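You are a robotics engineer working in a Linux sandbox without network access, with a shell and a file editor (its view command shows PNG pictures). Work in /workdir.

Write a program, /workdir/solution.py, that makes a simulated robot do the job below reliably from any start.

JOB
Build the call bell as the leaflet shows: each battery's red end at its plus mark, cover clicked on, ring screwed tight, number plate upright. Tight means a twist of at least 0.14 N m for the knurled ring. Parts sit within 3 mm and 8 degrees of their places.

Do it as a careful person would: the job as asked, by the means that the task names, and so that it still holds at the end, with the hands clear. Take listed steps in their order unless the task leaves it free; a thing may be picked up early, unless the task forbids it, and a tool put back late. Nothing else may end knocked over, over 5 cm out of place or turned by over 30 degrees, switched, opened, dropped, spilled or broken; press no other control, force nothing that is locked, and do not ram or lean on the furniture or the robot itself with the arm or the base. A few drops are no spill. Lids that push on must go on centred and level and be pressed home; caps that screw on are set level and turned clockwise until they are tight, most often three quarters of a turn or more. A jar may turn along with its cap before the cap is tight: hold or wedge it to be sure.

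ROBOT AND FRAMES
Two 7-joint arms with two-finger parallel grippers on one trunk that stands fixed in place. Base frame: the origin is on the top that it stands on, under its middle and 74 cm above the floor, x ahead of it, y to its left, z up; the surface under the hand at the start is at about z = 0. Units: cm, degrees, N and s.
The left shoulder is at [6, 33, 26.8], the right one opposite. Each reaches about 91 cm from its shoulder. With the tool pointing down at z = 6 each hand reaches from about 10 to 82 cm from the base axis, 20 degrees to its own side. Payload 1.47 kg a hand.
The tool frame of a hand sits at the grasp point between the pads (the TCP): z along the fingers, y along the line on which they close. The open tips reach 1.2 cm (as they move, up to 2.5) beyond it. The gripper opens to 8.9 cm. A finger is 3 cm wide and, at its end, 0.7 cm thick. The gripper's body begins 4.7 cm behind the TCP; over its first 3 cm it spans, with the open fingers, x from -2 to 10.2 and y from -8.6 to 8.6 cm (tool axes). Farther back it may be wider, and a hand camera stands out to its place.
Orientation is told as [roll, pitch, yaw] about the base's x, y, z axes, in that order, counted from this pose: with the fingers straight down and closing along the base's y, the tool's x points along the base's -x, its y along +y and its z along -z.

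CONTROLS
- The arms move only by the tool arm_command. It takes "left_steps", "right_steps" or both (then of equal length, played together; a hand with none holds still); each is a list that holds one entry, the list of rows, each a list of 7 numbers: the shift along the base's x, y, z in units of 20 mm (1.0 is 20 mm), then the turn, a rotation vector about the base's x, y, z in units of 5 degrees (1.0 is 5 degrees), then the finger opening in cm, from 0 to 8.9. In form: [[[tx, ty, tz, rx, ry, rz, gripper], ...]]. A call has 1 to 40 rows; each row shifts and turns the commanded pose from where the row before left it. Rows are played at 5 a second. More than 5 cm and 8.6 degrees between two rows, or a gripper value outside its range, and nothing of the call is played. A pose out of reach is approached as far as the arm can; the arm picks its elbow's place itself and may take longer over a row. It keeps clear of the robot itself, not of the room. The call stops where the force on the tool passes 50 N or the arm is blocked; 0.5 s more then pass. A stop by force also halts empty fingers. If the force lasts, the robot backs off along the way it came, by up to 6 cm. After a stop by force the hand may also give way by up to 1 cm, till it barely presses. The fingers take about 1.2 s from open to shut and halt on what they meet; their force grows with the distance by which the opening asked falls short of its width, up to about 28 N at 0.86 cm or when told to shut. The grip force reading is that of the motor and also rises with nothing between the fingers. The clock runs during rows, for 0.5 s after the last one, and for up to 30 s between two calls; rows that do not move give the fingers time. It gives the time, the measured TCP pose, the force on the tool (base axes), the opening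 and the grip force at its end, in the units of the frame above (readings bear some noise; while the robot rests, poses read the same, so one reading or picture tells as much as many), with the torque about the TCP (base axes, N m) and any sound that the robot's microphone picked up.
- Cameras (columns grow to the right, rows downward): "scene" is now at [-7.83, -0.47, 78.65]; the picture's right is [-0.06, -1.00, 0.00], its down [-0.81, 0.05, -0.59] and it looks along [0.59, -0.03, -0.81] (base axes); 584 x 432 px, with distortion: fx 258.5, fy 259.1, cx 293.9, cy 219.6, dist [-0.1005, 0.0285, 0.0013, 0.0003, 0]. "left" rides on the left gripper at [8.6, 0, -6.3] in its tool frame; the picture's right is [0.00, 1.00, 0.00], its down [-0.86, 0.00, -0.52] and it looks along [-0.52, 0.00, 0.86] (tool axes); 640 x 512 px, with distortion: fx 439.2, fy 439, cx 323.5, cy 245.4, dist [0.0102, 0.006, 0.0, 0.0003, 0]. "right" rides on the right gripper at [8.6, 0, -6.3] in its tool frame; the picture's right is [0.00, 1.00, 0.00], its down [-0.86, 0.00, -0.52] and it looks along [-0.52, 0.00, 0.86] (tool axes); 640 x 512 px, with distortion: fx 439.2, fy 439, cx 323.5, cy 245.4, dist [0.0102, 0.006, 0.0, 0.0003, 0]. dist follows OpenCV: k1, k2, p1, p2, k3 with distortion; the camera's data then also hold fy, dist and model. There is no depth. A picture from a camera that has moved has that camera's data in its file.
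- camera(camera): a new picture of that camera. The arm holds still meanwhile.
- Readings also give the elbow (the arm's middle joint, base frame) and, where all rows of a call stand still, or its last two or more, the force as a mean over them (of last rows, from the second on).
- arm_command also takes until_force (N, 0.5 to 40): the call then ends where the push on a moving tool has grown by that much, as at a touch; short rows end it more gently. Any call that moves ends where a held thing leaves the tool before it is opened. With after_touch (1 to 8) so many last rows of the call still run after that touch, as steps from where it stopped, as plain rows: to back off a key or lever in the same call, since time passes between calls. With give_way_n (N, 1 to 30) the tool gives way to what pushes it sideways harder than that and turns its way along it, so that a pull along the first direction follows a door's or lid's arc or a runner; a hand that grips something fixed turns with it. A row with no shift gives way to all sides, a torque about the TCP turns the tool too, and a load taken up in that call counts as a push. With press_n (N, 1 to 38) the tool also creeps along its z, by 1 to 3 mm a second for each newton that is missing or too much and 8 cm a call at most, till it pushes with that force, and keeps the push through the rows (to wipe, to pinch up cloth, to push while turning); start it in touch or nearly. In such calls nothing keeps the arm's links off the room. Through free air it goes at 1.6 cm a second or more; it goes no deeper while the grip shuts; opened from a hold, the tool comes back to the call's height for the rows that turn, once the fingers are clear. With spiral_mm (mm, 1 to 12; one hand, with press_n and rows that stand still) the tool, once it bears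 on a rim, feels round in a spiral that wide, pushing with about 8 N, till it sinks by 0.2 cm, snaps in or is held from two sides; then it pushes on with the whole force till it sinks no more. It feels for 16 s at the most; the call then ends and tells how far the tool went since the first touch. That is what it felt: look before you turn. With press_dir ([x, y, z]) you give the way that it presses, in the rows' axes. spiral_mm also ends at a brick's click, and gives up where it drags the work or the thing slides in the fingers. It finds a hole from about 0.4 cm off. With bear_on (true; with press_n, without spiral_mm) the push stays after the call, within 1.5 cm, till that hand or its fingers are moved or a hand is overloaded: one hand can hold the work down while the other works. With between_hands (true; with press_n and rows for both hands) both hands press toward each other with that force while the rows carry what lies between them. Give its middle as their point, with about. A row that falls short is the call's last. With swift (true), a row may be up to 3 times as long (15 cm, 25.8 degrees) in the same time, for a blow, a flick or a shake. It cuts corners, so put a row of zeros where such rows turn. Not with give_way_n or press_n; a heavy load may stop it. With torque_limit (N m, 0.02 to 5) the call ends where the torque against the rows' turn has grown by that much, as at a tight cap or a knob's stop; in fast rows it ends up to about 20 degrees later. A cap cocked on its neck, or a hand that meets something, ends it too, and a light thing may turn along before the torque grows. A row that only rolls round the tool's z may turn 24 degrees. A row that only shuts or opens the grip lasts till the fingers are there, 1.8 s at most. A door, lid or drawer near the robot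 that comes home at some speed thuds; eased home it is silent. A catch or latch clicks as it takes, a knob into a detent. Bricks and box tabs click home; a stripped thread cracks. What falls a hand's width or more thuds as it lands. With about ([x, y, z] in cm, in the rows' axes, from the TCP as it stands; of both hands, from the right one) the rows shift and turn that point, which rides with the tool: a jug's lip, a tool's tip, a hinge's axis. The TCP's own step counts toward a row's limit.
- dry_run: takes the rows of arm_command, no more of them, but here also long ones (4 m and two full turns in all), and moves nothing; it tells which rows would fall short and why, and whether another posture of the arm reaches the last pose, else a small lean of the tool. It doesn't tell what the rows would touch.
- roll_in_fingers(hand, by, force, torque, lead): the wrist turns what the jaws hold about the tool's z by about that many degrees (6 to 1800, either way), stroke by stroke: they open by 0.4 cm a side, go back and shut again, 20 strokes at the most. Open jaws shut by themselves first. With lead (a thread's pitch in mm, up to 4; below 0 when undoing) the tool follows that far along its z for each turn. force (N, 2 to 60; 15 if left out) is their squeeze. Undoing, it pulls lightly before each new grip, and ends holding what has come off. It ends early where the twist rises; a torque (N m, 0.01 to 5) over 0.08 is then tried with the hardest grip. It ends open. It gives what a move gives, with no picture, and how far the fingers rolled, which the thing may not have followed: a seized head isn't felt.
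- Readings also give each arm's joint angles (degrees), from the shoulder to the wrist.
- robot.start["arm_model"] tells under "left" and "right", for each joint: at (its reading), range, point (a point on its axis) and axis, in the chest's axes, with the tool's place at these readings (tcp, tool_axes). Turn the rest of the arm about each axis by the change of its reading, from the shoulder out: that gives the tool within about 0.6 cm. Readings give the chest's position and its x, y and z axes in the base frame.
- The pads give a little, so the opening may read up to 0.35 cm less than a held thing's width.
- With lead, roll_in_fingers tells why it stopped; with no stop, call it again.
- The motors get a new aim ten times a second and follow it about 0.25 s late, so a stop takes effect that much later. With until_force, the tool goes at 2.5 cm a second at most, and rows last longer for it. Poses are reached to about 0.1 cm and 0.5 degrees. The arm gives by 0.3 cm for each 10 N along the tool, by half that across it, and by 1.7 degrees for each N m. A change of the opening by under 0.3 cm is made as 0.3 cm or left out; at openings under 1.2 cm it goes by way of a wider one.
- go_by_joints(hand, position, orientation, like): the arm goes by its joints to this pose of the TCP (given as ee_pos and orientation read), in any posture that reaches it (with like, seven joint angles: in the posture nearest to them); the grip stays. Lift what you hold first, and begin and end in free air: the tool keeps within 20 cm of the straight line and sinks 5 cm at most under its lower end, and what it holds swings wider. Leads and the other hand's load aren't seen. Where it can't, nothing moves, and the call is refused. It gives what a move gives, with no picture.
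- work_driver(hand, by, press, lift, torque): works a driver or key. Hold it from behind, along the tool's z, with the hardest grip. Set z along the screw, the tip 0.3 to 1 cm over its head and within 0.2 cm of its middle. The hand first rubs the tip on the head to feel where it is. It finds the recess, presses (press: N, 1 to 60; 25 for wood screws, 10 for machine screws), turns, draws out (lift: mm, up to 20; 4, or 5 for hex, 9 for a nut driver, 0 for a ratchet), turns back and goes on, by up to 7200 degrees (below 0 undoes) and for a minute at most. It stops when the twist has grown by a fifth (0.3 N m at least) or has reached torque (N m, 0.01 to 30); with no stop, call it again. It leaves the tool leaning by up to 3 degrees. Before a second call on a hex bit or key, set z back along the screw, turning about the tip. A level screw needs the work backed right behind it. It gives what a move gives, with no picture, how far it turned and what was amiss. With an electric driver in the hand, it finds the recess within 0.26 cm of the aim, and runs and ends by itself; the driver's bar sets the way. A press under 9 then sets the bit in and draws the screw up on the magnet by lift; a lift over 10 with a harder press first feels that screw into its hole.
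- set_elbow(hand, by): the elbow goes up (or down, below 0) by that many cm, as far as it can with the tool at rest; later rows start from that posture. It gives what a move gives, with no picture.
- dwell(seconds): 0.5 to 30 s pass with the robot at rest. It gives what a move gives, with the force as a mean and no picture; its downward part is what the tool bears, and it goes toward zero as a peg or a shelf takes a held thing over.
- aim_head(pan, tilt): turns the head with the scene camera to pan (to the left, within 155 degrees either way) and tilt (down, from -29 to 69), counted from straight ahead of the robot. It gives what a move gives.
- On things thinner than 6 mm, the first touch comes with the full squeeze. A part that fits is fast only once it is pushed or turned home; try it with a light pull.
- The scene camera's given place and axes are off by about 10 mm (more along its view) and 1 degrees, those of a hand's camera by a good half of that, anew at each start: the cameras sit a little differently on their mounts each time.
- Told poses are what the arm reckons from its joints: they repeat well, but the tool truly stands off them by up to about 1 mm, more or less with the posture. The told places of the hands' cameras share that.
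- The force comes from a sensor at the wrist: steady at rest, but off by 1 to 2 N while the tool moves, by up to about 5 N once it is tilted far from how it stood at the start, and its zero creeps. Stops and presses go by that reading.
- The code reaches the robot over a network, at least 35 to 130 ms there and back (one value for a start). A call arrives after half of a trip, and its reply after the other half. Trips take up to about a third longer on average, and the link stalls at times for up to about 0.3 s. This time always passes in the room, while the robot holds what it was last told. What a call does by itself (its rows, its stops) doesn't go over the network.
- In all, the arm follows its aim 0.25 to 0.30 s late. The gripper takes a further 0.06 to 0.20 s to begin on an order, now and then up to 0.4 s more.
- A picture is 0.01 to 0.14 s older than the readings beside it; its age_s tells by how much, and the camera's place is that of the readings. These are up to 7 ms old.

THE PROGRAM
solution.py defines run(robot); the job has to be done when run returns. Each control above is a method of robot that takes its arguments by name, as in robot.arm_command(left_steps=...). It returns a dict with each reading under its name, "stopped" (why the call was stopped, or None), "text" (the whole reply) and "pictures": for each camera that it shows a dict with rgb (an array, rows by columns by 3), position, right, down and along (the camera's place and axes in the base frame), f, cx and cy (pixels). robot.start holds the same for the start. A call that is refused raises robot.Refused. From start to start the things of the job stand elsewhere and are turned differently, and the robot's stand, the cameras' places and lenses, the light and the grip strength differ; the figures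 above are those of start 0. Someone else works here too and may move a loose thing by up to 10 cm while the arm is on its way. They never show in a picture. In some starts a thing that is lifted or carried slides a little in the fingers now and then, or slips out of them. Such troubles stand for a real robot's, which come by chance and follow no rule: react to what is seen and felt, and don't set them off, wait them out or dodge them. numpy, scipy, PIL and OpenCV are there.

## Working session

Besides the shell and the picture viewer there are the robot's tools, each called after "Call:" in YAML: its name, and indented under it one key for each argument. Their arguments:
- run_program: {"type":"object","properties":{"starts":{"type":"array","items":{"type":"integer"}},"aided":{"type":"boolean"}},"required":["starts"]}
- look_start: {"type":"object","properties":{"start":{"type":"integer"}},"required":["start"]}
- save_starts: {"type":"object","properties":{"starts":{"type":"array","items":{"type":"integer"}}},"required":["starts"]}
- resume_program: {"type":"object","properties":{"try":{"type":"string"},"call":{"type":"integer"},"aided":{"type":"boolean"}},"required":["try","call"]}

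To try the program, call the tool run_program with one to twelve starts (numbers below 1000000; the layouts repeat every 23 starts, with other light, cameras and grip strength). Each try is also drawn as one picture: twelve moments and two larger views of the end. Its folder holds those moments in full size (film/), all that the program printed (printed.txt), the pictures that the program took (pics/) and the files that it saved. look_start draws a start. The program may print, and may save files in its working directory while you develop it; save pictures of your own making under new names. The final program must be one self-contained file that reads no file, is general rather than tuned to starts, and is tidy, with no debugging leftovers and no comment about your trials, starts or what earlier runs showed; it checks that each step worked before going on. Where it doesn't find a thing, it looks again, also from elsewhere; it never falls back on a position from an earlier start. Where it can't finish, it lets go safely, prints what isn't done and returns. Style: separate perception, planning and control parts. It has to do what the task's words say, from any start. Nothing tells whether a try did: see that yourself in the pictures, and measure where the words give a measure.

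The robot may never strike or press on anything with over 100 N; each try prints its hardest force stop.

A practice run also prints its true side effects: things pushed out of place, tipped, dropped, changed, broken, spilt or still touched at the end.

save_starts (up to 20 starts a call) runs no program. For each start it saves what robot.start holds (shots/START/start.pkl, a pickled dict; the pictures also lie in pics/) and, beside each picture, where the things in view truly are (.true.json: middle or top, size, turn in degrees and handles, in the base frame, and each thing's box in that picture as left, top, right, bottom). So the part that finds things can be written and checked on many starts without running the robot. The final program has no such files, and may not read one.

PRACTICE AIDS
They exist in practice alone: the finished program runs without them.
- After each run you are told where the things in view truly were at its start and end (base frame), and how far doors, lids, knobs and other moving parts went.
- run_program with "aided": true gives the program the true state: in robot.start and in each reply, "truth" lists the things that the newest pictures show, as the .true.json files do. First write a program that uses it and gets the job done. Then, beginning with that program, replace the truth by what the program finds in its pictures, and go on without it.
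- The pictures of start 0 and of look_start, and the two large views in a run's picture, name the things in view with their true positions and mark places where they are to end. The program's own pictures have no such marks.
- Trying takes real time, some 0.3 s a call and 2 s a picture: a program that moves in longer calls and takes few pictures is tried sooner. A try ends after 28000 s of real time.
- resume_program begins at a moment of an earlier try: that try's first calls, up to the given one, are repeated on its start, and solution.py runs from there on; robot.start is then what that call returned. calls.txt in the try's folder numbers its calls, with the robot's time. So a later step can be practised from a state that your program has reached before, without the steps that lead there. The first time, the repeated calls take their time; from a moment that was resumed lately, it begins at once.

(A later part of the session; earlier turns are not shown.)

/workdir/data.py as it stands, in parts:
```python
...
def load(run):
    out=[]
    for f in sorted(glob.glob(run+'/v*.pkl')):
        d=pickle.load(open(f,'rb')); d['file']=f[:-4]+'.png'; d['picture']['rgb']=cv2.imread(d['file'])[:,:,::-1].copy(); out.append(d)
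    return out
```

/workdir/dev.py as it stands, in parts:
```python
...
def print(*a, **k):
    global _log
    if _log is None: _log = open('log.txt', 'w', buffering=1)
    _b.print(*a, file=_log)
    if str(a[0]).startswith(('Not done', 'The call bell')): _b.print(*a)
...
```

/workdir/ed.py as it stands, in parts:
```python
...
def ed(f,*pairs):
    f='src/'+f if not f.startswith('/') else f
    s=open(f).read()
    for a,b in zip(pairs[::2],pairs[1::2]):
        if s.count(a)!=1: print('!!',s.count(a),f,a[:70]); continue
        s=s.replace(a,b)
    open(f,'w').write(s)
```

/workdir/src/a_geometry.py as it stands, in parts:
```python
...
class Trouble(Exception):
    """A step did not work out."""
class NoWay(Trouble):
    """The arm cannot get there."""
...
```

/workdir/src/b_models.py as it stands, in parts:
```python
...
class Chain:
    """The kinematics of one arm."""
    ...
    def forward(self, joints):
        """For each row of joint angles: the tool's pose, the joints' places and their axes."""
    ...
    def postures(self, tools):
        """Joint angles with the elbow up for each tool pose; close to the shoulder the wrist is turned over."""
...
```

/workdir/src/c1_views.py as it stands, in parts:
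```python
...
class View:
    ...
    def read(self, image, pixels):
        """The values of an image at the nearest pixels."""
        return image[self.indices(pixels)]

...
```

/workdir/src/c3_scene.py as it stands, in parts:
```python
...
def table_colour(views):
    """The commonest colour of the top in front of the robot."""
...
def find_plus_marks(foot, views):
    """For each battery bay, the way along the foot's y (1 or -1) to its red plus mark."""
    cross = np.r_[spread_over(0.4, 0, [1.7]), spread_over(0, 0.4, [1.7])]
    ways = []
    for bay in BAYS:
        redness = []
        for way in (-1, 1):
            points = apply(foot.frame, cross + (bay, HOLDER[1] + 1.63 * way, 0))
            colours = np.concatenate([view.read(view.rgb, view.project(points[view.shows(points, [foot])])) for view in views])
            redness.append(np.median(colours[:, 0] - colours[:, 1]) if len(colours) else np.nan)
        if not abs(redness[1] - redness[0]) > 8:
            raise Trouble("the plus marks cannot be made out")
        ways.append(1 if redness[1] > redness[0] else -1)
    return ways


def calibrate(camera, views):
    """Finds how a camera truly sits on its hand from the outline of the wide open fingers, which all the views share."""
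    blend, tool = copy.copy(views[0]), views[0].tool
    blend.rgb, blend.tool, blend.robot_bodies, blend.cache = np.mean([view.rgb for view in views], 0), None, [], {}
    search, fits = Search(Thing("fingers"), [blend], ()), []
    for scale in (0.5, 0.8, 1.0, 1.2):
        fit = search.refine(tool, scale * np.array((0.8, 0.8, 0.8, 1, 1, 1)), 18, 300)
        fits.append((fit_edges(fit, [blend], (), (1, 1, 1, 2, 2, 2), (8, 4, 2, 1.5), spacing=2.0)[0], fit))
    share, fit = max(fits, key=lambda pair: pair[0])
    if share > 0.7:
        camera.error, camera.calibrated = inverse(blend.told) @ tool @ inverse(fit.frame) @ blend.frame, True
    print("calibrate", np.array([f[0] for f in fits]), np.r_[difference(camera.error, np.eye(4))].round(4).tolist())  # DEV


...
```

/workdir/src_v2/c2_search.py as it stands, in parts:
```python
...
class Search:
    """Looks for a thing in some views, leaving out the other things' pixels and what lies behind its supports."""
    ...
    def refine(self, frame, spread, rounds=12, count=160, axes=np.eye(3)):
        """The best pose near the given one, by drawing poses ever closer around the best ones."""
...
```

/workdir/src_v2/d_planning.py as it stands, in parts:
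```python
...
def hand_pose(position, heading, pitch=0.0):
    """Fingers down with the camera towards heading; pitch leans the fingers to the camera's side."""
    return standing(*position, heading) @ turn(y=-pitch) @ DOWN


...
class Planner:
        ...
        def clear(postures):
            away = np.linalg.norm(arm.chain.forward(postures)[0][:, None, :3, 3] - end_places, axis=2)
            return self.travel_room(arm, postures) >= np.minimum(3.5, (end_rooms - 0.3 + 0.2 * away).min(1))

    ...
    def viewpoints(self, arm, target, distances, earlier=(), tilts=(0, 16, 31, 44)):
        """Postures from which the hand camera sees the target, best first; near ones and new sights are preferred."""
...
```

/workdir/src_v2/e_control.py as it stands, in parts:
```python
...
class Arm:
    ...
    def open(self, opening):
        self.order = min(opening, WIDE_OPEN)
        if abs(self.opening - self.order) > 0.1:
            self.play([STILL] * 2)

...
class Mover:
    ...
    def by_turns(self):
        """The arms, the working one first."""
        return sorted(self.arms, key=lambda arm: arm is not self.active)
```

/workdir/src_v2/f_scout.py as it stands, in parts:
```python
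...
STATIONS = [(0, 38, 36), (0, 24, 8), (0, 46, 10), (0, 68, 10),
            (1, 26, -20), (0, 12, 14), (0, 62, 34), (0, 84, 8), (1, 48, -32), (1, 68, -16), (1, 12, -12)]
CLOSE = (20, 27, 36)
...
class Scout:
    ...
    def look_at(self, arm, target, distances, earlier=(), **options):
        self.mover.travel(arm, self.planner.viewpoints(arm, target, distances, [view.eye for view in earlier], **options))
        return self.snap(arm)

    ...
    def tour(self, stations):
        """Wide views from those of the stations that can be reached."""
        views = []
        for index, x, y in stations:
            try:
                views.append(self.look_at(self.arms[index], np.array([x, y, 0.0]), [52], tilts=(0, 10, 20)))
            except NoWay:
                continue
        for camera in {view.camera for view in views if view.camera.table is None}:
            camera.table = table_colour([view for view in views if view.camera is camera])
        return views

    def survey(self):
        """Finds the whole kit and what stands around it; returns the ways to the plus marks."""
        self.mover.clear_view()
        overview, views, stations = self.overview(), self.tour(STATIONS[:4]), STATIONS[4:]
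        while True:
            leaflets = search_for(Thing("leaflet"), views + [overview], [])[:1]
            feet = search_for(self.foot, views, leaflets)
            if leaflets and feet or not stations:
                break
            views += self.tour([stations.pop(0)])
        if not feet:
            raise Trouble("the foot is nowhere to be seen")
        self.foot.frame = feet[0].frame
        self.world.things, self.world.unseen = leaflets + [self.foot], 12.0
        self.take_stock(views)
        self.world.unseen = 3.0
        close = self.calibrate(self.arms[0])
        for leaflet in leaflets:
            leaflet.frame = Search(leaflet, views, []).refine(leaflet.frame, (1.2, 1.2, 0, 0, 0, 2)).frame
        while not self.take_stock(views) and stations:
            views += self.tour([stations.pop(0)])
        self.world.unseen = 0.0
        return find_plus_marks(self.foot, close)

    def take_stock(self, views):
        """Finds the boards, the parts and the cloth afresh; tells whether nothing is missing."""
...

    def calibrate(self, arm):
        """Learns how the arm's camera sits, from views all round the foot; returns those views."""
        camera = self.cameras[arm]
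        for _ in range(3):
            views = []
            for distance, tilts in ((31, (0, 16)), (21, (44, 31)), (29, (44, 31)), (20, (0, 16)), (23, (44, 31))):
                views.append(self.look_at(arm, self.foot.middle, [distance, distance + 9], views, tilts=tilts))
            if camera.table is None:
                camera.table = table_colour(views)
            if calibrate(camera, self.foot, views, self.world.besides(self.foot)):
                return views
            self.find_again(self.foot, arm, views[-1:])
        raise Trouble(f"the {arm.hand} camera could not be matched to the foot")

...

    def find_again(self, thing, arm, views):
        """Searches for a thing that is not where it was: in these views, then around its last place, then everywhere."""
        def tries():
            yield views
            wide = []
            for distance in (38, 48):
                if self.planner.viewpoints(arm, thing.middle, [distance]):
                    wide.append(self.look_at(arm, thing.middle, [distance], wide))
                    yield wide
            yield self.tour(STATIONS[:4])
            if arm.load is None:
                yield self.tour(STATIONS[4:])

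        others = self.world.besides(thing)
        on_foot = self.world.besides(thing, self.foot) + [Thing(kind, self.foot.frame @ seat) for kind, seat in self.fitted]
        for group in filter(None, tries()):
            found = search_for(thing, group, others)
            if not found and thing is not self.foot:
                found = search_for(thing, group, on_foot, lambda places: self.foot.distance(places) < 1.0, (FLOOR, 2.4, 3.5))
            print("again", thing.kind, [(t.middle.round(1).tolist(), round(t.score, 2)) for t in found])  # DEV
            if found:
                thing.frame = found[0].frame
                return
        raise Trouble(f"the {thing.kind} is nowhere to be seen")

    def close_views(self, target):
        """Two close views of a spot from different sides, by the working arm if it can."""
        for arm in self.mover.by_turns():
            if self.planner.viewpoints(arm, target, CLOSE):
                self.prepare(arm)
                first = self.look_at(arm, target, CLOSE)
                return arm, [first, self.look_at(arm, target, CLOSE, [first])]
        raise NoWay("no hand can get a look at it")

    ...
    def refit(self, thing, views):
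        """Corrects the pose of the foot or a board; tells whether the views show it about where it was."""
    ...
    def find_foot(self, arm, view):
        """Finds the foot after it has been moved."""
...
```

```bash
cd /workdir && cat src/c1_views.py src/c2_search.py
```

```text
# ======================================================================================
# Perception: pictures, and models fitted to their edges
# ======================================================================================

def told_pose(picture):
    axes = np.transpose([picture["right"], picture["down"], picture["along"]])
    return pose(picture["position"], Rotation.from_matrix(axes).as_matrix())


class Camera:
    """What has been learned about a camera: how it truly sits, and how it shows the table's colour."""

    def __init__(self, mount=None):
        self.mount = mount
        self.error = np.eye(4)
        self.calibrated = False
        self.table = None


class View:
    """One picture, with the gripper's place at that moment if the camera rides on one."""

    def __init__(self, camera, picture, opening=None, robot_bodies=()):
        self.camera, self.opening, self.robot_bodies = camera, opening, list(robot_bodies)
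        self.told = told_pose(picture)
        self.tool = None if camera.mount is None else self.told @ inverse(camera.mount)
        self.focal = np.array([picture["f"], picture.get("fy", picture["f"])], float)
        self.centre = np.array([picture["cx"], picture["cy"]], float)
        self.lens = np.array(picture.get("dist", np.zeros(5)), float)
        self.rgb = cv2.GaussianBlur(np.asarray(picture["rgb"], np.float32)[..., :3], (0, 0), 0.8)
        self.size = np.array(self.rgb.shape[1::-1])
        self.cache = {}

    @property
    def frame(self):
        return self.told @ self.camera.error

    @property
    def eye(self):
        return self.frame[:3, 3]

    def project(self, points):
        back = inverse(self.frame)
        x, y, z = back[:3, :3] @ np.reshape(points, (-1, 3)).T + back[:3, 3:]
        x, y = x / np.maximum(z, 0.5), y / np.maximum(z, 0.5)
        k1, k2, p1, p2, k3 = self.lens
        r = np.minimum(x * x + y * y, 2.5)
        gain = 1 + r * (k1 + r * (k2 + r * k3)) + 2 * np.clip(p1 * y + p2 * x, -0.01, 0.01)
        pixels = np.stack([(x * gain + p2 * r) * self.focal[0], (y * gain + p1 * r) * self.focal[1]], -1) + self.centre
        return pixels.reshape(*np.shape(points)[:-1], 2)

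    def rays(self, pixels):
        matrix = np.c_[np.diag([*self.focal, 1])[:, :2], [*self.centre, 1]]
        flat = cv2.undistortPoints(np.array(pixels, float).reshape(-1, 1, 2), matrix, self.lens)[:, 0]
        return unit(np.c_[flat, np.ones(len(flat))] @ self.frame[:3, :3].T)

    def on_level(self, pixels, height):
        """Where the rays through the pixels meet the level plane at that height."""
        rays = self.rays(pixels)
        return self.eye + rays * ((height - self.eye[2]) / np.minimum(rays[:, 2:], -0.05))

    def indices(self, pixels):
        return tuple(np.clip(pixels[..., k] + 0.5, 0, self.size[k] - 1).astype(int) for k in (1, 0))

    def read(self, image, pixels):
        """The values of an image at the nearest pixels."""
        return image[self.indices(pixels)]

    def shows(self, points, things=()):
        """Which points lie in the picture, and are hidden neither by the fingers nor by the things."""
        pixels = self.project(points)
        shown = ((pixels > 4) & (pixels < self.size - 5)).all(1)
        if self.tool is not None:
            back = inverse(self.tool)
            eye, local = apply(back, self.eye), apply(back, points)
            for box in finger_boxes(self.opening) + link_boxes(self.opening):
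                shown &= ~box.hides(eye, local, 0.15 if self.camera.calibrated else 1.3)
        nearer = points + 0.3 * unit(self.eye - points)
        for thing in things:
            if shown.any() and thing.may_hide(self.eye, points[shown]):
                shown &= ~thing.hides(self.eye, nearer, 1.0 if thing.kind == "leaflet" else 0.05)
        return shown


def outline(thing, view, others, spacing=7.0):
    """Points on the thing's edges that the view shows, in the thing's frame, and the edges' normals in the picture."""
    if thing.imprint is not None:
        shown = view.shows(apply(thing.frame, thing.imprint[0]), others)
        return thing.imprint[0][shown], thing.imprint[1][shown]
    step = spacing * np.linalg.norm(thing.middle - view.eye) / view.focal[0]
    eye = apply(inverse(thing.frame), view.eye)
    lines = [line for solid in thing.shape.solids + thing.shape.marks for line in solid.edges(eye, step)]
    points, directions = (np.concatenate(column) for column in zip(*lines))
    placed = apply(thing.frame, points)
    along = view.project(apply(thing.frame, points + 0.01 * directions)) - view.project(placed)
    shown = view.shows(placed, others) & ~thing.hides(view.eye, placed, -0.04)
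    shown &= np.linalg.norm(along, axis=1) > 0.0025 * spacing / step
    if thing.shape.soft:
        across = 0.06 * unit(np.cross(points - eye, directions))
        beside = [thing.hides(view.eye, apply(thing.frame, 2 * (points + side * across) - eye), 0) for side in (-1, 1)]
        shown &= ~(beside[0] & beside[1])
    return points[shown], (unit(along) @ [[0, 1], [-1, 0]])[shown]


def nearest_edges(view, pixels, normals, reach):
    """The strongest edge within reach along each normal, and whether there is one."""
    steps = np.arange(-reach - 1.5, reach + 1.6, 0.5)
    where = (pixels[:, None] + steps[:, None] * normals[:, None]).astype(np.float32)
    sideways = (normals @ [[0, 1], [-1, 0]]).astype(np.float32)[:, None]
    profile = sum(cv2.remap(view.rgb, where + k * sideways, None, cv2.INTER_LINEAR) for k in (-1.5, 0, 1.5)) / 3
    slope = np.linalg.norm(profile[:, 4:] - profile[:, :-4], axis=2)
    left, middle, right = slope[:, :-2], slope[:, 1:-1], slope[:, 2:]
    peaks = middle * (middle >= left) * (middle > right)
    best = (np.sqrt(peaks) * np.exp(-0.5 * (steps[3:-3] / reach) ** 2)).argmax(1)
    a, b, c = (values[np.arange(len(best)), best] for values in (left, peaks, right))
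    offset = steps[3:-3][best] + 0.5 * np.clip(0.5 * (c - a) / np.maximum(2 * b - a - c, 1e-6), -1, 1)
    return pixels + offset[:, None] * normals, b > 3.0 + 0.02 * profile.mean((1, 2))


def fit_edges(thing, views, others, spread, reaches=(3, 2, 1.5), axes=None, spacing=7.0):
    """Moves the thing till the model's edges lie on the pictures'.

    spread is how far the thing may go in each of its six freedoms (along the base's axes or the given ones).
    Returns the share of edge points that agree with each view.
    """
    start, pivot = thing.frame, pose(thing.middle, axes)

    def place(values):
        thing.frame = pivot @ nudge(values * spread) @ inverse(pivot) @ start

    def misses(values):
        place(values)
        return [((view.project(apply(thing.frame, points)) - edges) * normals).sum(1)
                for view, points, normals, edges, _ in matches]

    values = np.zeros(6)
    for reach in reaches:
        matches = []
        for view in views:
            points, normals = outline(thing, view, others, spacing)
            if len(points):
                edges, found = nearest_edges(view, view.project(apply(thing.frame, points)), normals, reach)
                matches.append((view, points[found], normals[found], edges[found], len(points)))
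        if sum(len(match[1]) for match in matches) < 12:
            thing.frame = start
            return np.zeros(len(views))
        for _ in range(4):
            miss = np.concatenate(misses(values))
            rates = np.transpose([np.concatenate(misses(values + step)) - miss for step in 0.01 * np.eye(6)]) / 0.01
            weighted = rates.T / (1 + (miss / (0.3 * reach)) ** 2)
            values = values - np.linalg.solve(weighted @ rates + np.eye(6), weighted @ miss + values)
        place(values)
    shares = {match[0]: (np.abs(miss) < 1.0).sum() / match[4] for match, miss in zip(matches, misses(values))}
    return np.array([shares.get(view, 0.0) for view in views])


# ======================================================================================
# Perception: searching the pictures for things
# ======================================================================================

def ramp(values, zero, one):
    return np.clip((values - zero) / (one - zero), 0, 1)


def tones(view):
    """Lightness, redness and blueness of each pixel, on a log scale on which the table is zero."""
    logs = np.log((view.rgb * (120 / view.camera.table).astype(np.float32) + 6) / 126)
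    return 0.6 * logs[..., 0] + 0.4 * logs[..., 1], logs[..., 0] - logs[..., 1], logs[..., 2] - logs[..., 1]


def likeness(view, colour):
    """How much each pixel looks like that colour, from 0 to 1."""
    if colour not in view.cache:
        light, red, blue = tones(view)
        pale, ruddy = blue - red, red + 0.45 * blue
        view.cache[colour] = {
            "red": lambda: ramp(ruddy, 0.2, 0.4) * np.maximum(ramp(red + 0.8 * light, 0.2, 0.4), ramp(red, 0.78, 0.95)),
            "cloth": lambda: ramp(ruddy, 0.35, 0.5) * ramp(light, -1.5, -1.2) * ramp(red, 1.0, 0.85),
            "green": lambda: ramp(red, -0.05, -0.18) * ramp(blue, 0.03, -0.08) * ramp(light, 0.55, 0.35),
            "brass": lambda: np.maximum(ramp(blue, -0.28, -0.45) * ramp(red, -0.25, -0.1) * ramp(ruddy, 0.25, 0.1),
                                        ramp(light, 0.4, 0.55) * ramp(pale, 0.1, -0.1)),
            "dark": lambda: ramp(light, -0.25, -0.7) * ramp(ruddy, 0.45, 0.3) * ramp(blue, -0.55, -0.35),
            "white": lambda: ramp(pale, 0.04, 0.12) * ramp(light, -0.4, -0.1),
            "grey": lambda: ramp(pale, 0.02, 0.14) * ramp(light, 0.1, -0.1) * ramp(light, -1.1, -0.8) * ramp(ruddy, 0.1, 0.04),
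            "print": lambda: ramp(pale, 0.04, 0.11) * ramp(light, -1.0, -0.6) * ramp(ruddy, 0.1, 0.04),
            "cream": lambda: ramp(pale, -0.24, -0.12) * ramp(light, -0.8, -0.4) * ramp(ruddy, 0.15, 0.08),
            "wood": lambda: ramp(pale, -0.12, -0.24) * ramp(blue, -0.55, -0.38) * ramp(ruddy, 0.25, 0.12) * ramp(red, 0, 0.08),
        }[colour]().astype(np.float16)
    return view.cache[colour]


def edge_pixels(view):
    """Which pixels lie on an edge, and for each pixel the direction of the normal."""
    lifted = 16 * np.sqrt(view.rgb + 10)
    dx, dy = cv2.Sobel(lifted, cv2.CV_32F, 1, 0), cv2.Sobel(lifted, cv2.CV_32F, 0, 1)
    xx, xy, yy = (dx * dx).sum(2), (dx * dy).sum(2), (dy * dy).sum(2)
    strength, direction = np.sqrt(xx + yy), 0.5 * np.arctan2(2 * xy, xx - yy)
    low = max(14.0, 2.8 * float(np.median(strength)))
    slopes = [(4 * strength * wave(direction)).astype(np.int16) for wave in (np.cos, np.sin)]
    return cv2.Canny(*slopes, 4 * low, 7 * low, L2gradient=True) > 0, direction


def edge_distances(view):
    """For eight directions of the normal, each pixel's distance from the nearest edge that runs so."""
    if "edges" not in view.cache:
        edges, direction = edge_pixels(view)
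        view.cache["edges"] = np.stack([
            np.minimum(cv2.distanceTransform(np.uint8(~(edges & (np.cos(2 * direction - k * np.pi / 4) > 0.7))), cv2.DIST_L2, 3), 60)
            for k in range(8)]).astype(np.float16)
    return view.cache["edges"]


def open_pixels(view, things):
    """The part of the picture that shows neither the robot nor one of the things."""
    mask = np.zeros(view.rgb.shape[:2], np.uint8)
    mask[2:-2, 2:-2] = 1
    bodies = [apply(thing.frame, solid.corners()) for thing in things if "board" not in thing.kind
              for solid in thing.shape.solids] + view.robot_bodies
    if view.tool is not None:
        swell = 0.1 if view.camera.calibrated else 1.0
        bodies += [apply(view.tool, box.corners(swell)) for box in finger_boxes(view.opening) + link_boxes(view.opening)]
    for corners in bodies:
        ahead = apply(inverse(view.frame), corners)[:, 2] > 0.6
        if ahead.any():
            cv2.fillConvexPoly(mask, cv2.convexHull(np.int32(np.rint(view.project(corners[ahead])))), 0)
    return mask


def scatter(frame, pivot, values):
    """Copies of a pose, each shifted and turned about the pivot by a row of values."""
    turns = Rotation.from_rotvec(values[:, 3:], degrees=True).as_matrix()
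    frames = np.tile(frame, (len(values), 1, 1))
    frames[:, :3, :3] = turns @ frame[:3, :3]
    frames[:, :3, 3] = pivot + turns @ (frame[:3, 3] - pivot) + values[:, :3]
    return frames


class Search:
    """Looks for a thing in some views, leaving out the other things' pixels and what lies behind its supports."""

    def __init__(self, thing, views, others, supports=()):
        self.thing, self.shape, self.views, self.supports = thing, thing.shape, views, supports
        self.masks = [open_pixels(view, others) for view in views]
        self.random = np.random.default_rng(0)

    def colour_score(self, frames):
        """For each pose, how well the colours are there where the thing would have them."""
        score = 1.0
        for colour, points in self.shape.paint.items():
            hits, seen = 0.0, 0.15
            for view, mask in zip(self.views, self.masks):
                pixels = view.project(apply(frames, points))
                visible = view.read(mask, pixels)
                hits = hits + (visible * view.read(likeness(view, colour), pixels)).mean(1, dtype=float)
                seen = seen + visible.mean(1)
            score = score * (hits / seen) ** (1 / len(self.shape.paint))
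        return score

    def edge_score(self, frames, outlines, slack):
        """For each pose, the share of its outlines that lies within about slack cm of an edge."""
        hits, seen = 0.0, 0.15
        for view, mask, (points, normals) in zip(self.views, self.masks, outlines):
            if len(points):
                pixels = view.project(apply(frames, points))
                bins = np.rint(np.arctan2(normals[:, 1], normals[:, 0]) * 8 / np.pi).astype(int) % 8
                tolerance = max(1.5, slack * view.focal[0] / np.linalg.norm(frames[0, :3, 3] - view.eye))
                gaps = edge_distances(view)[(bins, *view.indices(pixels))].astype(np.float32)
                visible = view.read(mask, pixels)
                hits = hits + (visible / (1 + (gaps / tolerance) ** 2)).mean(1)
                seen = seen + visible.mean(1)
        return hits / seen

    def outlines(self, thing):
        result = []
        for view in self.views:
            size = thing.shape.reach * view.focal[0] / np.linalg.norm(thing.middle - view.eye)
            result.append(outline(thing, view, self.supports, np.clip(size / 7, 3, 22)))
        return result

    def score(self, thing):
        frames = thing.frame[None]
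        return float(np.sqrt(self.colour_score(frames) * self.edge_score(frames, self.outlines(thing), 0.05))[0])

    def refine(self, frame, spread, rounds=12, count=160, axes=np.eye(3)):
        """The best pose near the given one, by drawing poses ever closer around the best ones."""
        thing = self.thing.at(frame)
        root = np.kron(np.eye(2), axes) * spread
        covariance = root @ root.T
        for index in range(rounds):
            if index % 3 == 0:
                outlines = self.outlines(thing)
            values = self.random.normal(size=(count, 6)) @ np.linalg.cholesky(covariance + 1e-8 * np.eye(6)).T
            frames = scatter(thing.frame, thing.middle, values)
            slack = 0.32 * np.sqrt(np.trace(covariance[:3, :3]))
            best = values[np.argsort(self.colour_score(frames) + 1.5 * self.edge_score(frames, outlines, slack))[-count // 9:]]
            thing.frame = scatter(thing.frame, thing.middle, best.mean(0)[None])[0]
            covariance = 0.35 * covariance + 0.65 * best.T @ best / len(best)
        return thing

    def guesses(self, rests, allowed, count):
        """Likely poses, each one of the resting poses shifted and turned on the table, that lie well apart."""
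        colour, points = list(self.shape.paint.items())[-1]
        frames = []
        for view, mask in zip(self.views, self.masks):
            rows, columns = np.nonzero((likeness(view, colour) > 0.5) & (mask > 0))
            if len(rows):
                chosen = self.random.integers(len(rows), size=2500)
                values = np.c_[np.zeros((2500, 5)), self.random.uniform(0, 360, 2500)]
                tries = scatter(np.eye(4), np.zeros(3), values) @ np.array(rests)[self.random.integers(len(rests), size=2500)]
                anchors = apply(tries, points[self.random.integers(len(points), size=2500)][:, None])[:, 0]
                tries[:, :2, 3] += (view.on_level(np.c_[columns, rows][chosen], anchors[:, 2:]) - anchors)[:, :2]
                frames.append(tries[allowed(tries[:, :3, 3])])
        frames = np.concatenate(frames) if frames else np.zeros((0, 4, 4))
        scores = self.colour_score(frames) if len(frames) else np.zeros(0)
        result = []
        while len(result) < count and len(frames) and scores.max() > 0.25:
            result.append(frames[scores.argmax()])
            apart = np.linalg.norm(frames[:, :3, 3] - result[-1][:3, 3], axis=1) > 0.6 * self.shape.reach
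            frames, scores = frames[apart], scores[apart]
        return result

    def find(self, rests, allowed, count=4):
        """Where the views may show the thing, best first."""
        size = 0.12 * self.shape.reach + 0.3
        found = []
        for guess in self.guesses(rests, allowed, count):
            for yaw in self.shape.mistakes:
                start = turned_about(apply(guess, self.shape.middle), yaw * UP, guess)
                thing = self.refine(start, (size, size, 0, 0, 0, 14), 9, 110)
                thing.score = self.score(thing)
                found.append(thing)
        return sorted(found, key=lambda thing: -thing.score)
```

```bash
cd /workdir && cat runs/0{19,21}_*/log.txt | grep REFUSED | sed 's/^ *#[0-9]* //; s/\[.*//' | sed 's/[0-9]\+\.\?[0-9]*/N/g' | sort | uniq -c | sort -rn | head; cat t2.py | head -40; echo; cat tp.py | head -60; ls shots | tr '\n' ' '
```

```text
    195 go_by_joints REFUSED it found no way there; nothing moved 
from tp import *
for s in map(int,sys.argv[1:]):
    st=pickle.load(open(f'shots/{s}/start.pkl','rb')); link=Link(Fake(st)); arms=[Arm(link,h) for h in('left','right')]
    T=truth_of(s); w=from_truth(T); w.unseen=0; P=Planner(w,arms); t0=time.time()
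    for a in arms: a.rest=a.chain.postures(rest_pose(a)[None])[0][0]; setq(link,a,a.rest)
    foot=w.first('foot'); S=seats([1,-1])
    for p in w.all('battery'):
        if abs(p.frame[2,3]-.8)<.05: p.frame[2,3]=1
        if p.middle[0]>21: continue
        line='%d %s'%(s,p.middle[:2].round())
        for c,a,g,q in P.transfers(arms,p,[foot.frame@x for x in S['battery']],P.free_places(p,foot))[:3]:
            line+=' | %s %.1f w%.1f p%.0f c%.1f %s r%s'%(a.hand[0],c,g.wide,angle_between(g.hold[:3,2],-UP),g.cost,'FLIP' if abs(q[4])>80 else '',len(P.route(a,q) or []))
        print(line,'%.0fs'%(time.time()-t0),flush=True)

from lab import *
import json
class Fake:
    def __init__(s,st): s.start=st
def setq(link,arm,q):
    f=arm.chain.forward(q)[0][0]; r=link.readings=dict(link.readings)
    r[arm.hand+'_joint angles']=q; r[arm.hand+'_ee_pos']=f[:3,3]; r[arm.hand+'_orientation']=Rotation.from_matrix((f@arm.FLIP)[:3,:3]).as_euler('xyz',degrees=True)
def truth_of(s):
    T=[]
    fs=[json.load(open(f))['things'] for k in (s,s+23) for f in glob.glob(f'shots/{k}/pics/*.true.json')]
    for r in RUNS:
        if int(r.split('start')[1])%23==s: fs+=[pickle.load(open(f,'rb'))['truth'] or [] for f in sorted(glob.glob(r+'/v*.pkl'))]
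    for t in sum(fs,[]):
        if 'centre' in t and not any(u['name']==t['name'] and np.linalg.norm(np.subtract(u['centre'],t['centre']))<1.5 for u in T): T.append(t)
    return T
if __name__=='__main__':
  for s in map(int,sys.argv[1:]):
    st=pickle.load(open(f'shots/{s}/start.pkl','rb')); link=Link(Fake(st)); arms=[Arm(link,h) for h in('left','right')]
    T=truth_of(s); w=from_truth(T); w.unseen=0; P=Planner(w,arms); t0=time.time()
    for a in arms:
        sd=np.sign(a.chain.shoulder[1]); a.rest=a.chain.postures(rest_pose(a)[None])[0][0]; setq(link,a,a.rest)
    foot=w.first('foot')
    if foot is None: print(s,'no foot'); continue
    S=seats([1,-1]); fitted=[]; line='%2d foot %s '%(s,foot.middle[:2].round())
    for k in STEPS:
        p=w.first(k)
        if p is None: line+='|%s -'%k[:3]; continue
        if p.frame[2,3]%1>.15 and p.frame[2,3]%1<.85 or k!='plate' and p.frame[2,3]<0: p.frame[2,3]=1
        goals=[g for x in S[k] for g in alike(p,foot.frame@x)]
        r=[P.transfer(a,p,goals) for a in arms]; b=int(r[1][0]<r[0][0]-2)
        line+='|%s %.1f/%.1f'%(k[:3],r[0][0],r[1][0])
        seat=S[k][0]
        if r[b][1]:
            g=r[b][1]; c,goal,q=P.placing(arms[b],p,g,goals); line+=' p%.0f'%angle_between(g.hold[:3,2],-UP)
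            seat=min(S[k],key=lambda x:np.linalg.norm((foot.frame@x-goal)[:3,3]))
        else: line+=' pick %s'%[len(P.pickings(a,p)) for a in arms]
        S[k]=[x for x in S[k] if x is not seat]; p.frame=foot.frame@seat
        if k=='ring': line+=' stroke %s'%[P.stroke(a,p,Grip(p),6.45)[0] for a in arms]
        if k in('cover','battery'): line+=' n%d'%len(P.presses(arms[b],apply(p.frame,p.shape.corners[:,2].max()*UP),[p]))
        w.things.remove(p); fitted.append((p.shape,seat)); foot.shape=foot_shape(fitted)
    print(line,'%.0fs'%(time.time()-t0),flush=True)
0 1 10 11 12 13 14 15 16 17 18 19 2 20 21 22 23 24 25 26 27 28 29 3 30 31 32 33 34 35 36 38 39 4 5 6 7 8 9 
```

```bash
cd /workdir && cat t7.py; cat collect.py | head -40; cat data.py
```

```text
from tp import *
tiles=[]
for s in range(23):
    st=pickle.load(open(f'shots/{s}/start.pkl','rb')); T=truth_of(s); w=from_truth(T)
    im=np.full((330,330,3),255,np.uint8); k=2.9
    px=lambda p:np.int32(np.c_[165-(np.atleast_2d(p)[:,1]-5)*k,300-np.atleast_2d(p)[:,0]*k])
    for h in('left','right'):
        c=Chain(st,h); cv2.circle(im,tuple(int(v) for v in px(c.shoulder)[0]),int(6.4*k),(0,0,0),1)
    for m in MAST: cv2.polylines(im,[cv2.convexHull(px(m.corners()))],True,(0,0,0))
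    col=dict(battery=(0,0,255),cover=(120,120,120),module=(0,160,0),button=(200,0,200),ring=(0,170,220),plate=(255,0,0),foot=(0,0,0))
    for t in w.things:
        for so in t.shape.solids: cv2.polylines(im,[cv2.convexHull(px(apply(t.frame,so.corners())))],True,col.get(t.kind,(150,190,200)))
    cv2.putText(im,str(s),(5,22),0,.8,(0,0,0),2); cv2.rectangle(im,(0,0),(329,329),(0,0,0)); tiles.append(im)
tiles.append(im*0)
cv2.imwrite('v/lay.png',np.vstack([np.hstack(tiles[i:i+6]) for i in range(0,24,6)]))
NAMES={'call bell foot':'foot','bell battery':'battery','battery cover':'cover','radio module':'module','bell button':'button','knurled ring':'ring','table number plate':'plate','battery board':'battery board','bell parts board':'parts board','call bell leaflet':'leaflet'}
def from_truth(truth):
    w=World()
    for t in truth:
        if t['name'] in NAMES:
            k=NAMES[t['name']]; c=t['centre']
            f=standing(c[0],c[1],c[2]-t['size'][2]/2,t['yaw'])
            if k=='battery': f=standing(*c,t['yaw']+90)@shift(z=-.7)
            w.things.append(Thing(k,f))
        elif 'shirt' in t['name']:
            c=np.array(t['centre']); P=grid(np.arange(-12,13,2),np.arange(-12,13,2),np.arange(0,12,2))
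            w.cloth=cKDTree(P[np.hypot(P[:,0],P[:,1])+P[:,2]*.7<12]+[c[0],c[1],0])
    return w
def run(robot):
    link=Link(robot); arms=[Arm(link,h) for h in('left','right')]; L,R=arms
    for a in arms: a.line(shift(z=max(0,38-a.tool[2,3]))@a.tool,12)
    for a,s in((R,-1),(L,1)):
        q,ok=a.chain.postures(np.array([hand_pose((28,36*s,38),90*s)])); a.go(q[0])
    link.call('aim_head',pan=10,tilt=60)
    robot.tag='scene'; o=link.call('camera',camera='scene'); T=list(o['truth'])
    w=from_truth(T); P=Planner(w,arms)
    def go(a,qs):
        for q in qs[:4]:
            r=P.route(a,q)
            if r is None: print('no route'); continue
            try:
                for s in r: a.go(s)
                return True
            except Trouble as e: print(e)
        print('FAILED')
    def shot(a,tag):
        robot.tag=tag; o=link.call('camera',camera=a.hand)
        for t in o['truth']:
            if not any(u['name']==t['name'] and np.linalg.norm(np.subtract(u['centre'],t['centre']))<1 for u in T): T.append(t); print('NEW',t['name'],t['centre'])
        P.world=from_truth(T)
        return o['pictures'][a.hand]['position']
    for a,x,y in [(L,38,36),(L,24,8),(L,46,10),(L,68,10)]:
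        if go(a,P.viewpoints(a,np.array([x,y,0.]),52,tilts=(0,10,20))): shot(a,'survey')
    def visit(a,t,n,d):
        eyes=[]
import glob,pickle,cv2,numpy as np
RUNS=sorted(glob.glob('runs/015_*')+glob.glob('runs/016_*'),key=lambda r:int(r.split('start')[1]))
def load(run):
    out=[]
    for f in sorted(glob.glob(run+'/v*.pkl')):
        d=pickle.load(open(f,'rb')); d['file']=f[:-4]+'.png'; d['picture']['rgb']=cv2.imread(d['file'])[:,:,::-1].copy(); out.append(d)
    return out
```

View /workdir/v/lay.png

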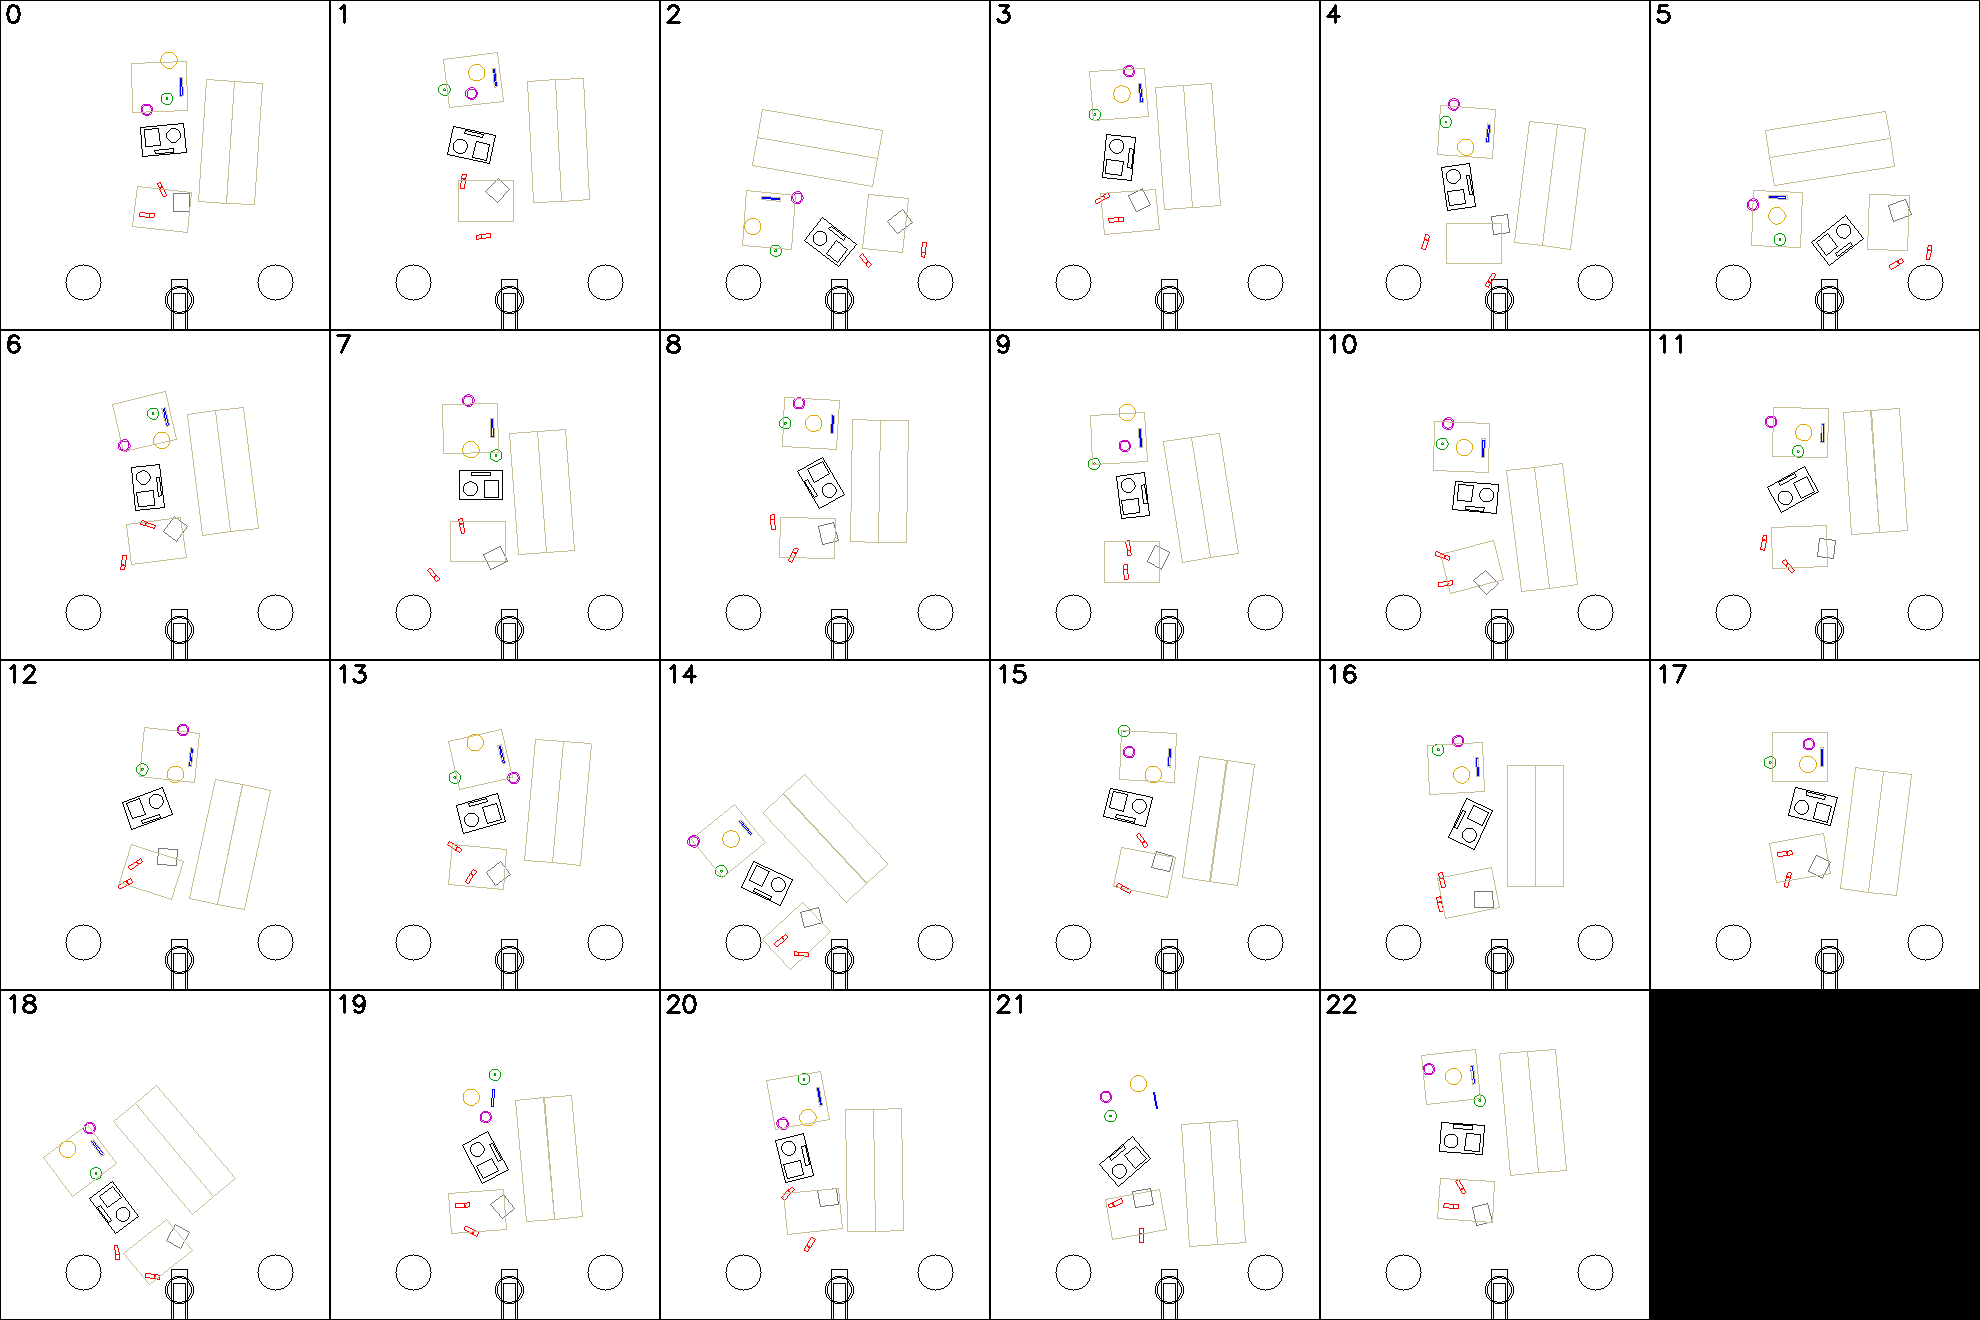

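```bash
cd /workdir && cat > /tmp/p1.py <<'EOF'
from ed import ed
s=open('src/f_scout.py').read()
a=s.index('    def calibrate(self, arm):'); b=s.index('    def find_again(')
s=s[:a]+'''    def read_marks(self):
        """Looks at the foot from close by, till its pose and its plus marks are clear; returns the ways to the marks."""
        seen = []
        for _ in range(4):
            arm, views = self.close_views(self.foot.middle, seen)
            if self.refit(self.foot, views):
                seen += views
                ways = find_plus_marks(self.foot, seen)
                if ways:
                    return ways
            else:
                self.find_foot(arm, views[-1])
                seen = []
        raise Trouble("the plus marks cannot be made out")

    def prepare(self, arm):
        """Makes sure that the arm's camera is calibrated."""
        stations = [station for station in STATIONS if self.arms[station[0]] is arm]
        while not self.cameras[arm].calibrated:
            if not stations:
                raise NoWay(f"the {arm.hand} camera could not be calibrated")
            self.tour([stations.pop(0)])

'''+s[b:]
open('src/f_scout.py','w').write(s)
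ed('f_scout.py','''        for camera in {view.camera for view in views if view.camera.table is None}:
            camera.table = table_colour([view for view in views if view.camera is camera])
''','''        for camera in {view.camera for view in views if not view.camera.calibrated}:
            calibrate(camera, [view for view in views if view.camera is camera])
''',
'''"""Wide views from those of the stations that can be reached."""''','''"""Wide views from those of the stations that can be reached; a camera's first ones also calibrate it."""''',
'''        close = self.calibrate(self.arms[0])
        for leaflet in leaflets:
            leaflet.frame = Search(leaflet, views, []).refine(leaflet.frame, (1.2, 1.2, 0, 0, 0, 2)).frame
        while not self.take_stock(views) and stations:
            views += self.tour([stations.pop(0)])
        self.world.unseen = 0.0
        return find_plus_marks(self.foot, close)
''','''        while not self.take_stock(views) and stations:
            views += self.tour([stations.pop(0)])
        self.world.unseen = 0.0
        return self.read_marks()
''',
'''        self.foot.frame = feet[0].frame
        self.world.things, self.world.unseen = leaflets + [self.foot], 12.0
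        self.take_stock(views)
        self.world.unseen = 3.0
''','''        self.foot.frame = feet[0].frame
        for leaflet in leaflets:
            leaflet.frame = Search(leaflet, views, []).refine(leaflet.frame, (1.2, 1.2, 0, 0, 0, 2)).frame
        self.world.things, self.world.unseen = leaflets + [self.foot], 8.0
''',
'''    def close_views(self, target):
        """Two close views of a spot from different sides, by the working arm if it can."""
        for arm in self.mover.by_turns():
            if self.planner.viewpoints(arm, target, CLOSE):
                self.prepare(arm)
                first = self.look_at(arm, target, CLOSE)
                return arm, [first, self.look_at(arm, target, CLOSE, [first])]
''','''    def close_views(self, target, earlier=()):
        """Two close views of a spot from different sides, by the working arm if it can."""
        for arm in self.mover.by_turns():
            if self.planner.viewpoints(arm, target, CLOSE):
                with suppress(NoWay):
                    self.prepare(arm)
                    first = self.look_at(arm, target, CLOSE, earlier)
                    return arm, [first, self.look_at(arm, target, CLOSE, [*earlier, first])]
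''')
ed('c1_views.py','''        self.table = None
''','''        self.table = None
        self.first_views = []
''')
ed('c3_scene.py','''    """Finds how a camera truly sits on its hand from the outline of the wide open fingers, which all the views share."""
    blend, tool''','''    """Learns from a hand camera's first views how it shows the table and, by the wide open fingers, how it truly sits."""
    views = camera.first_views = camera.first_views + views
    camera.table = table_colour(views)
    if len(views) < 3:
        return
    blend, tool''',
'''        if not abs(redness[1] - redness[0]) > 8:
            raise Trouble("the plus marks cannot be made out")
''','''        if not abs(redness[1] - redness[0]) > 8:
            return None
''','''(1 or -1) to its red plus mark."""''','''(1 or -1) to its red plus mark; None if that is not clear."""''')
EOF
python /tmp/p1.py 2>&1 || (cp /tmp/p1.py p1.py && python p1.py); cat > t8.py <<'EOF'
from tp import *
st=pickle.load(open(f'shots/0/start.pkl','rb')); c=Chain(st,'left')
for q in ([-55,-8,0,112,0,75,0],[-55,-8,0,95,0,90,0],[-55,-8,0,100,0,80,0],[-65,-5,0,95,0,90,0],[-65,-8,0,98,0,90,90],[-65,-8,0,98,0,90,-90]):
    t,p,a=c.forward(q); print(q,t[0][:3,3],t[0][:3,2],'cam',t[0][:3,0],'elbow',p[0,3])
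print(c.postures(hand_pose((19,60,42),90)[None]))
for s in range(23):
    st=pickle.load(open(f'shots/{s}/start.pkl','rb')); print(s,np.round(st['left_ee_pos']),np.round(st['right_ee_pos']),st['left_joint angles'][6],st['right_joint angles'][6],end=' ; ')
EOF
python t8.py
```

```text
[-55, -8, 0, 112, 0, 75, 0] [31.38 69.25 31.25] [ 0.01  0.01 -1.  ] cam [0.57 0.82 0.02] elbow [ 6.65 33.92 56.54]
[-55, -8, 0, 95, 0, 90, 0] [31.11 68.87 41.84] [ 0.03  0.04 -1.  ] cam [0.57 0.82 0.05] elbow [ 6.65 33.92 56.54]
[-55, -8, 0, 100, 0, 80, 0] [32.71 71.15 39.72] [ 0.08  0.11 -0.99] cam [0.57 0.81 0.14] elbow [ 6.65 33.92 56.54]
[-65, -5, 0, 95, 0, 90, 0] [24.81 73.35 39.53] [ 0.  0. -1.] cam [0.42 0.91 0.  ] elbow [ 7.14 35.42 56.44]
[-65, -8, 0, 98, 0, 90, 90] [24.16 71.93 39.63] [ 0.  0. -1.] cam [-0.91  0.42 -0.  ] elbow [ 6.49 34.01 56.54]
[-65, -8, 0, 98, 0, 90, -90] [24.16 71.95 39.63] [ 0.  0. -1.] cam [ 0.91 -0.42  0.  ] elbow [ 6.49 34.01 56.54]
(array([[-64.29, -31.02,   0.  , 113.69,  -0.  ,  97.34,  25.71]]), array([ True]))
0 [44. 28. 26.] [45. -9. 27.] -155.9 -148.6 ; 1 [40. 33. 34.] [39. -6. 32.] 158.4 -140.9 ; 2 [50.  9. 26.] [ 57. -31.  25.] -150.4 -145.7 ; 3 [40. 36. 29.] [51. -1. 27.] 155.8 -140.9 ; 4 [45. 44. 33.] [46. -3. 34.] 154.7 -143.1 ; 5 [45. 11. 28.] [ 37. -28.  32.] -150.1 -145.3 ; 6 [38. 35. 30.] [49. -3. 28.] 162.0 -142.2 ; 7 [43. 32. 28.] [46. -3. 28.] -128.0 -142.8 ; 8 [41. 22. 26.] [45. -9. 27.] -150.5 -148.8 ; 9 [37. 27. 32.] [46. -4. 26.] -143.5 -144.0 ; 10 [46. 43. 31.] [46. -6. 25.] 154.8 -146.3 ; 11 [36. 29. 35.] [46. -9. 24.] -137.7 -148.3 ; 12 [40. 24. 32.] [ 37. -12.  32.] -152.3 -139.9 ; 13 [48. 32. 26.] [ 44. -13.  26.] -132.3 -149.0 ; 14 [38. 53. 35.] [46.  0. 32.] 145.7 -139.3 ; 15 [47. 44. 34.] [38. -7. 35.] 149.8 -141.5 ; 16 [36.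 29. 31.] [39. -7. 32.] -151.7 -141.2 ; 17 [40. 23. 33.] [46. -8. 24.] -140.2 -148.3 ; 18 [41. 49. 26.] [46.  1. 28.] 145.2 -138.1 ; 19 [36. 29. 34.] [ 38. -11.  34.] -130.0 -140.2 ; 20 [42. 42. 24.] [46.  2. 33.] 154.3 -137.9 ; 21 [42. 46. 26.] [39. -6. 34.] 155.5 -140.7 ; 22 [39. 30. 34.] [39. -4. 30.] -150.0 -138.9 ; 
```

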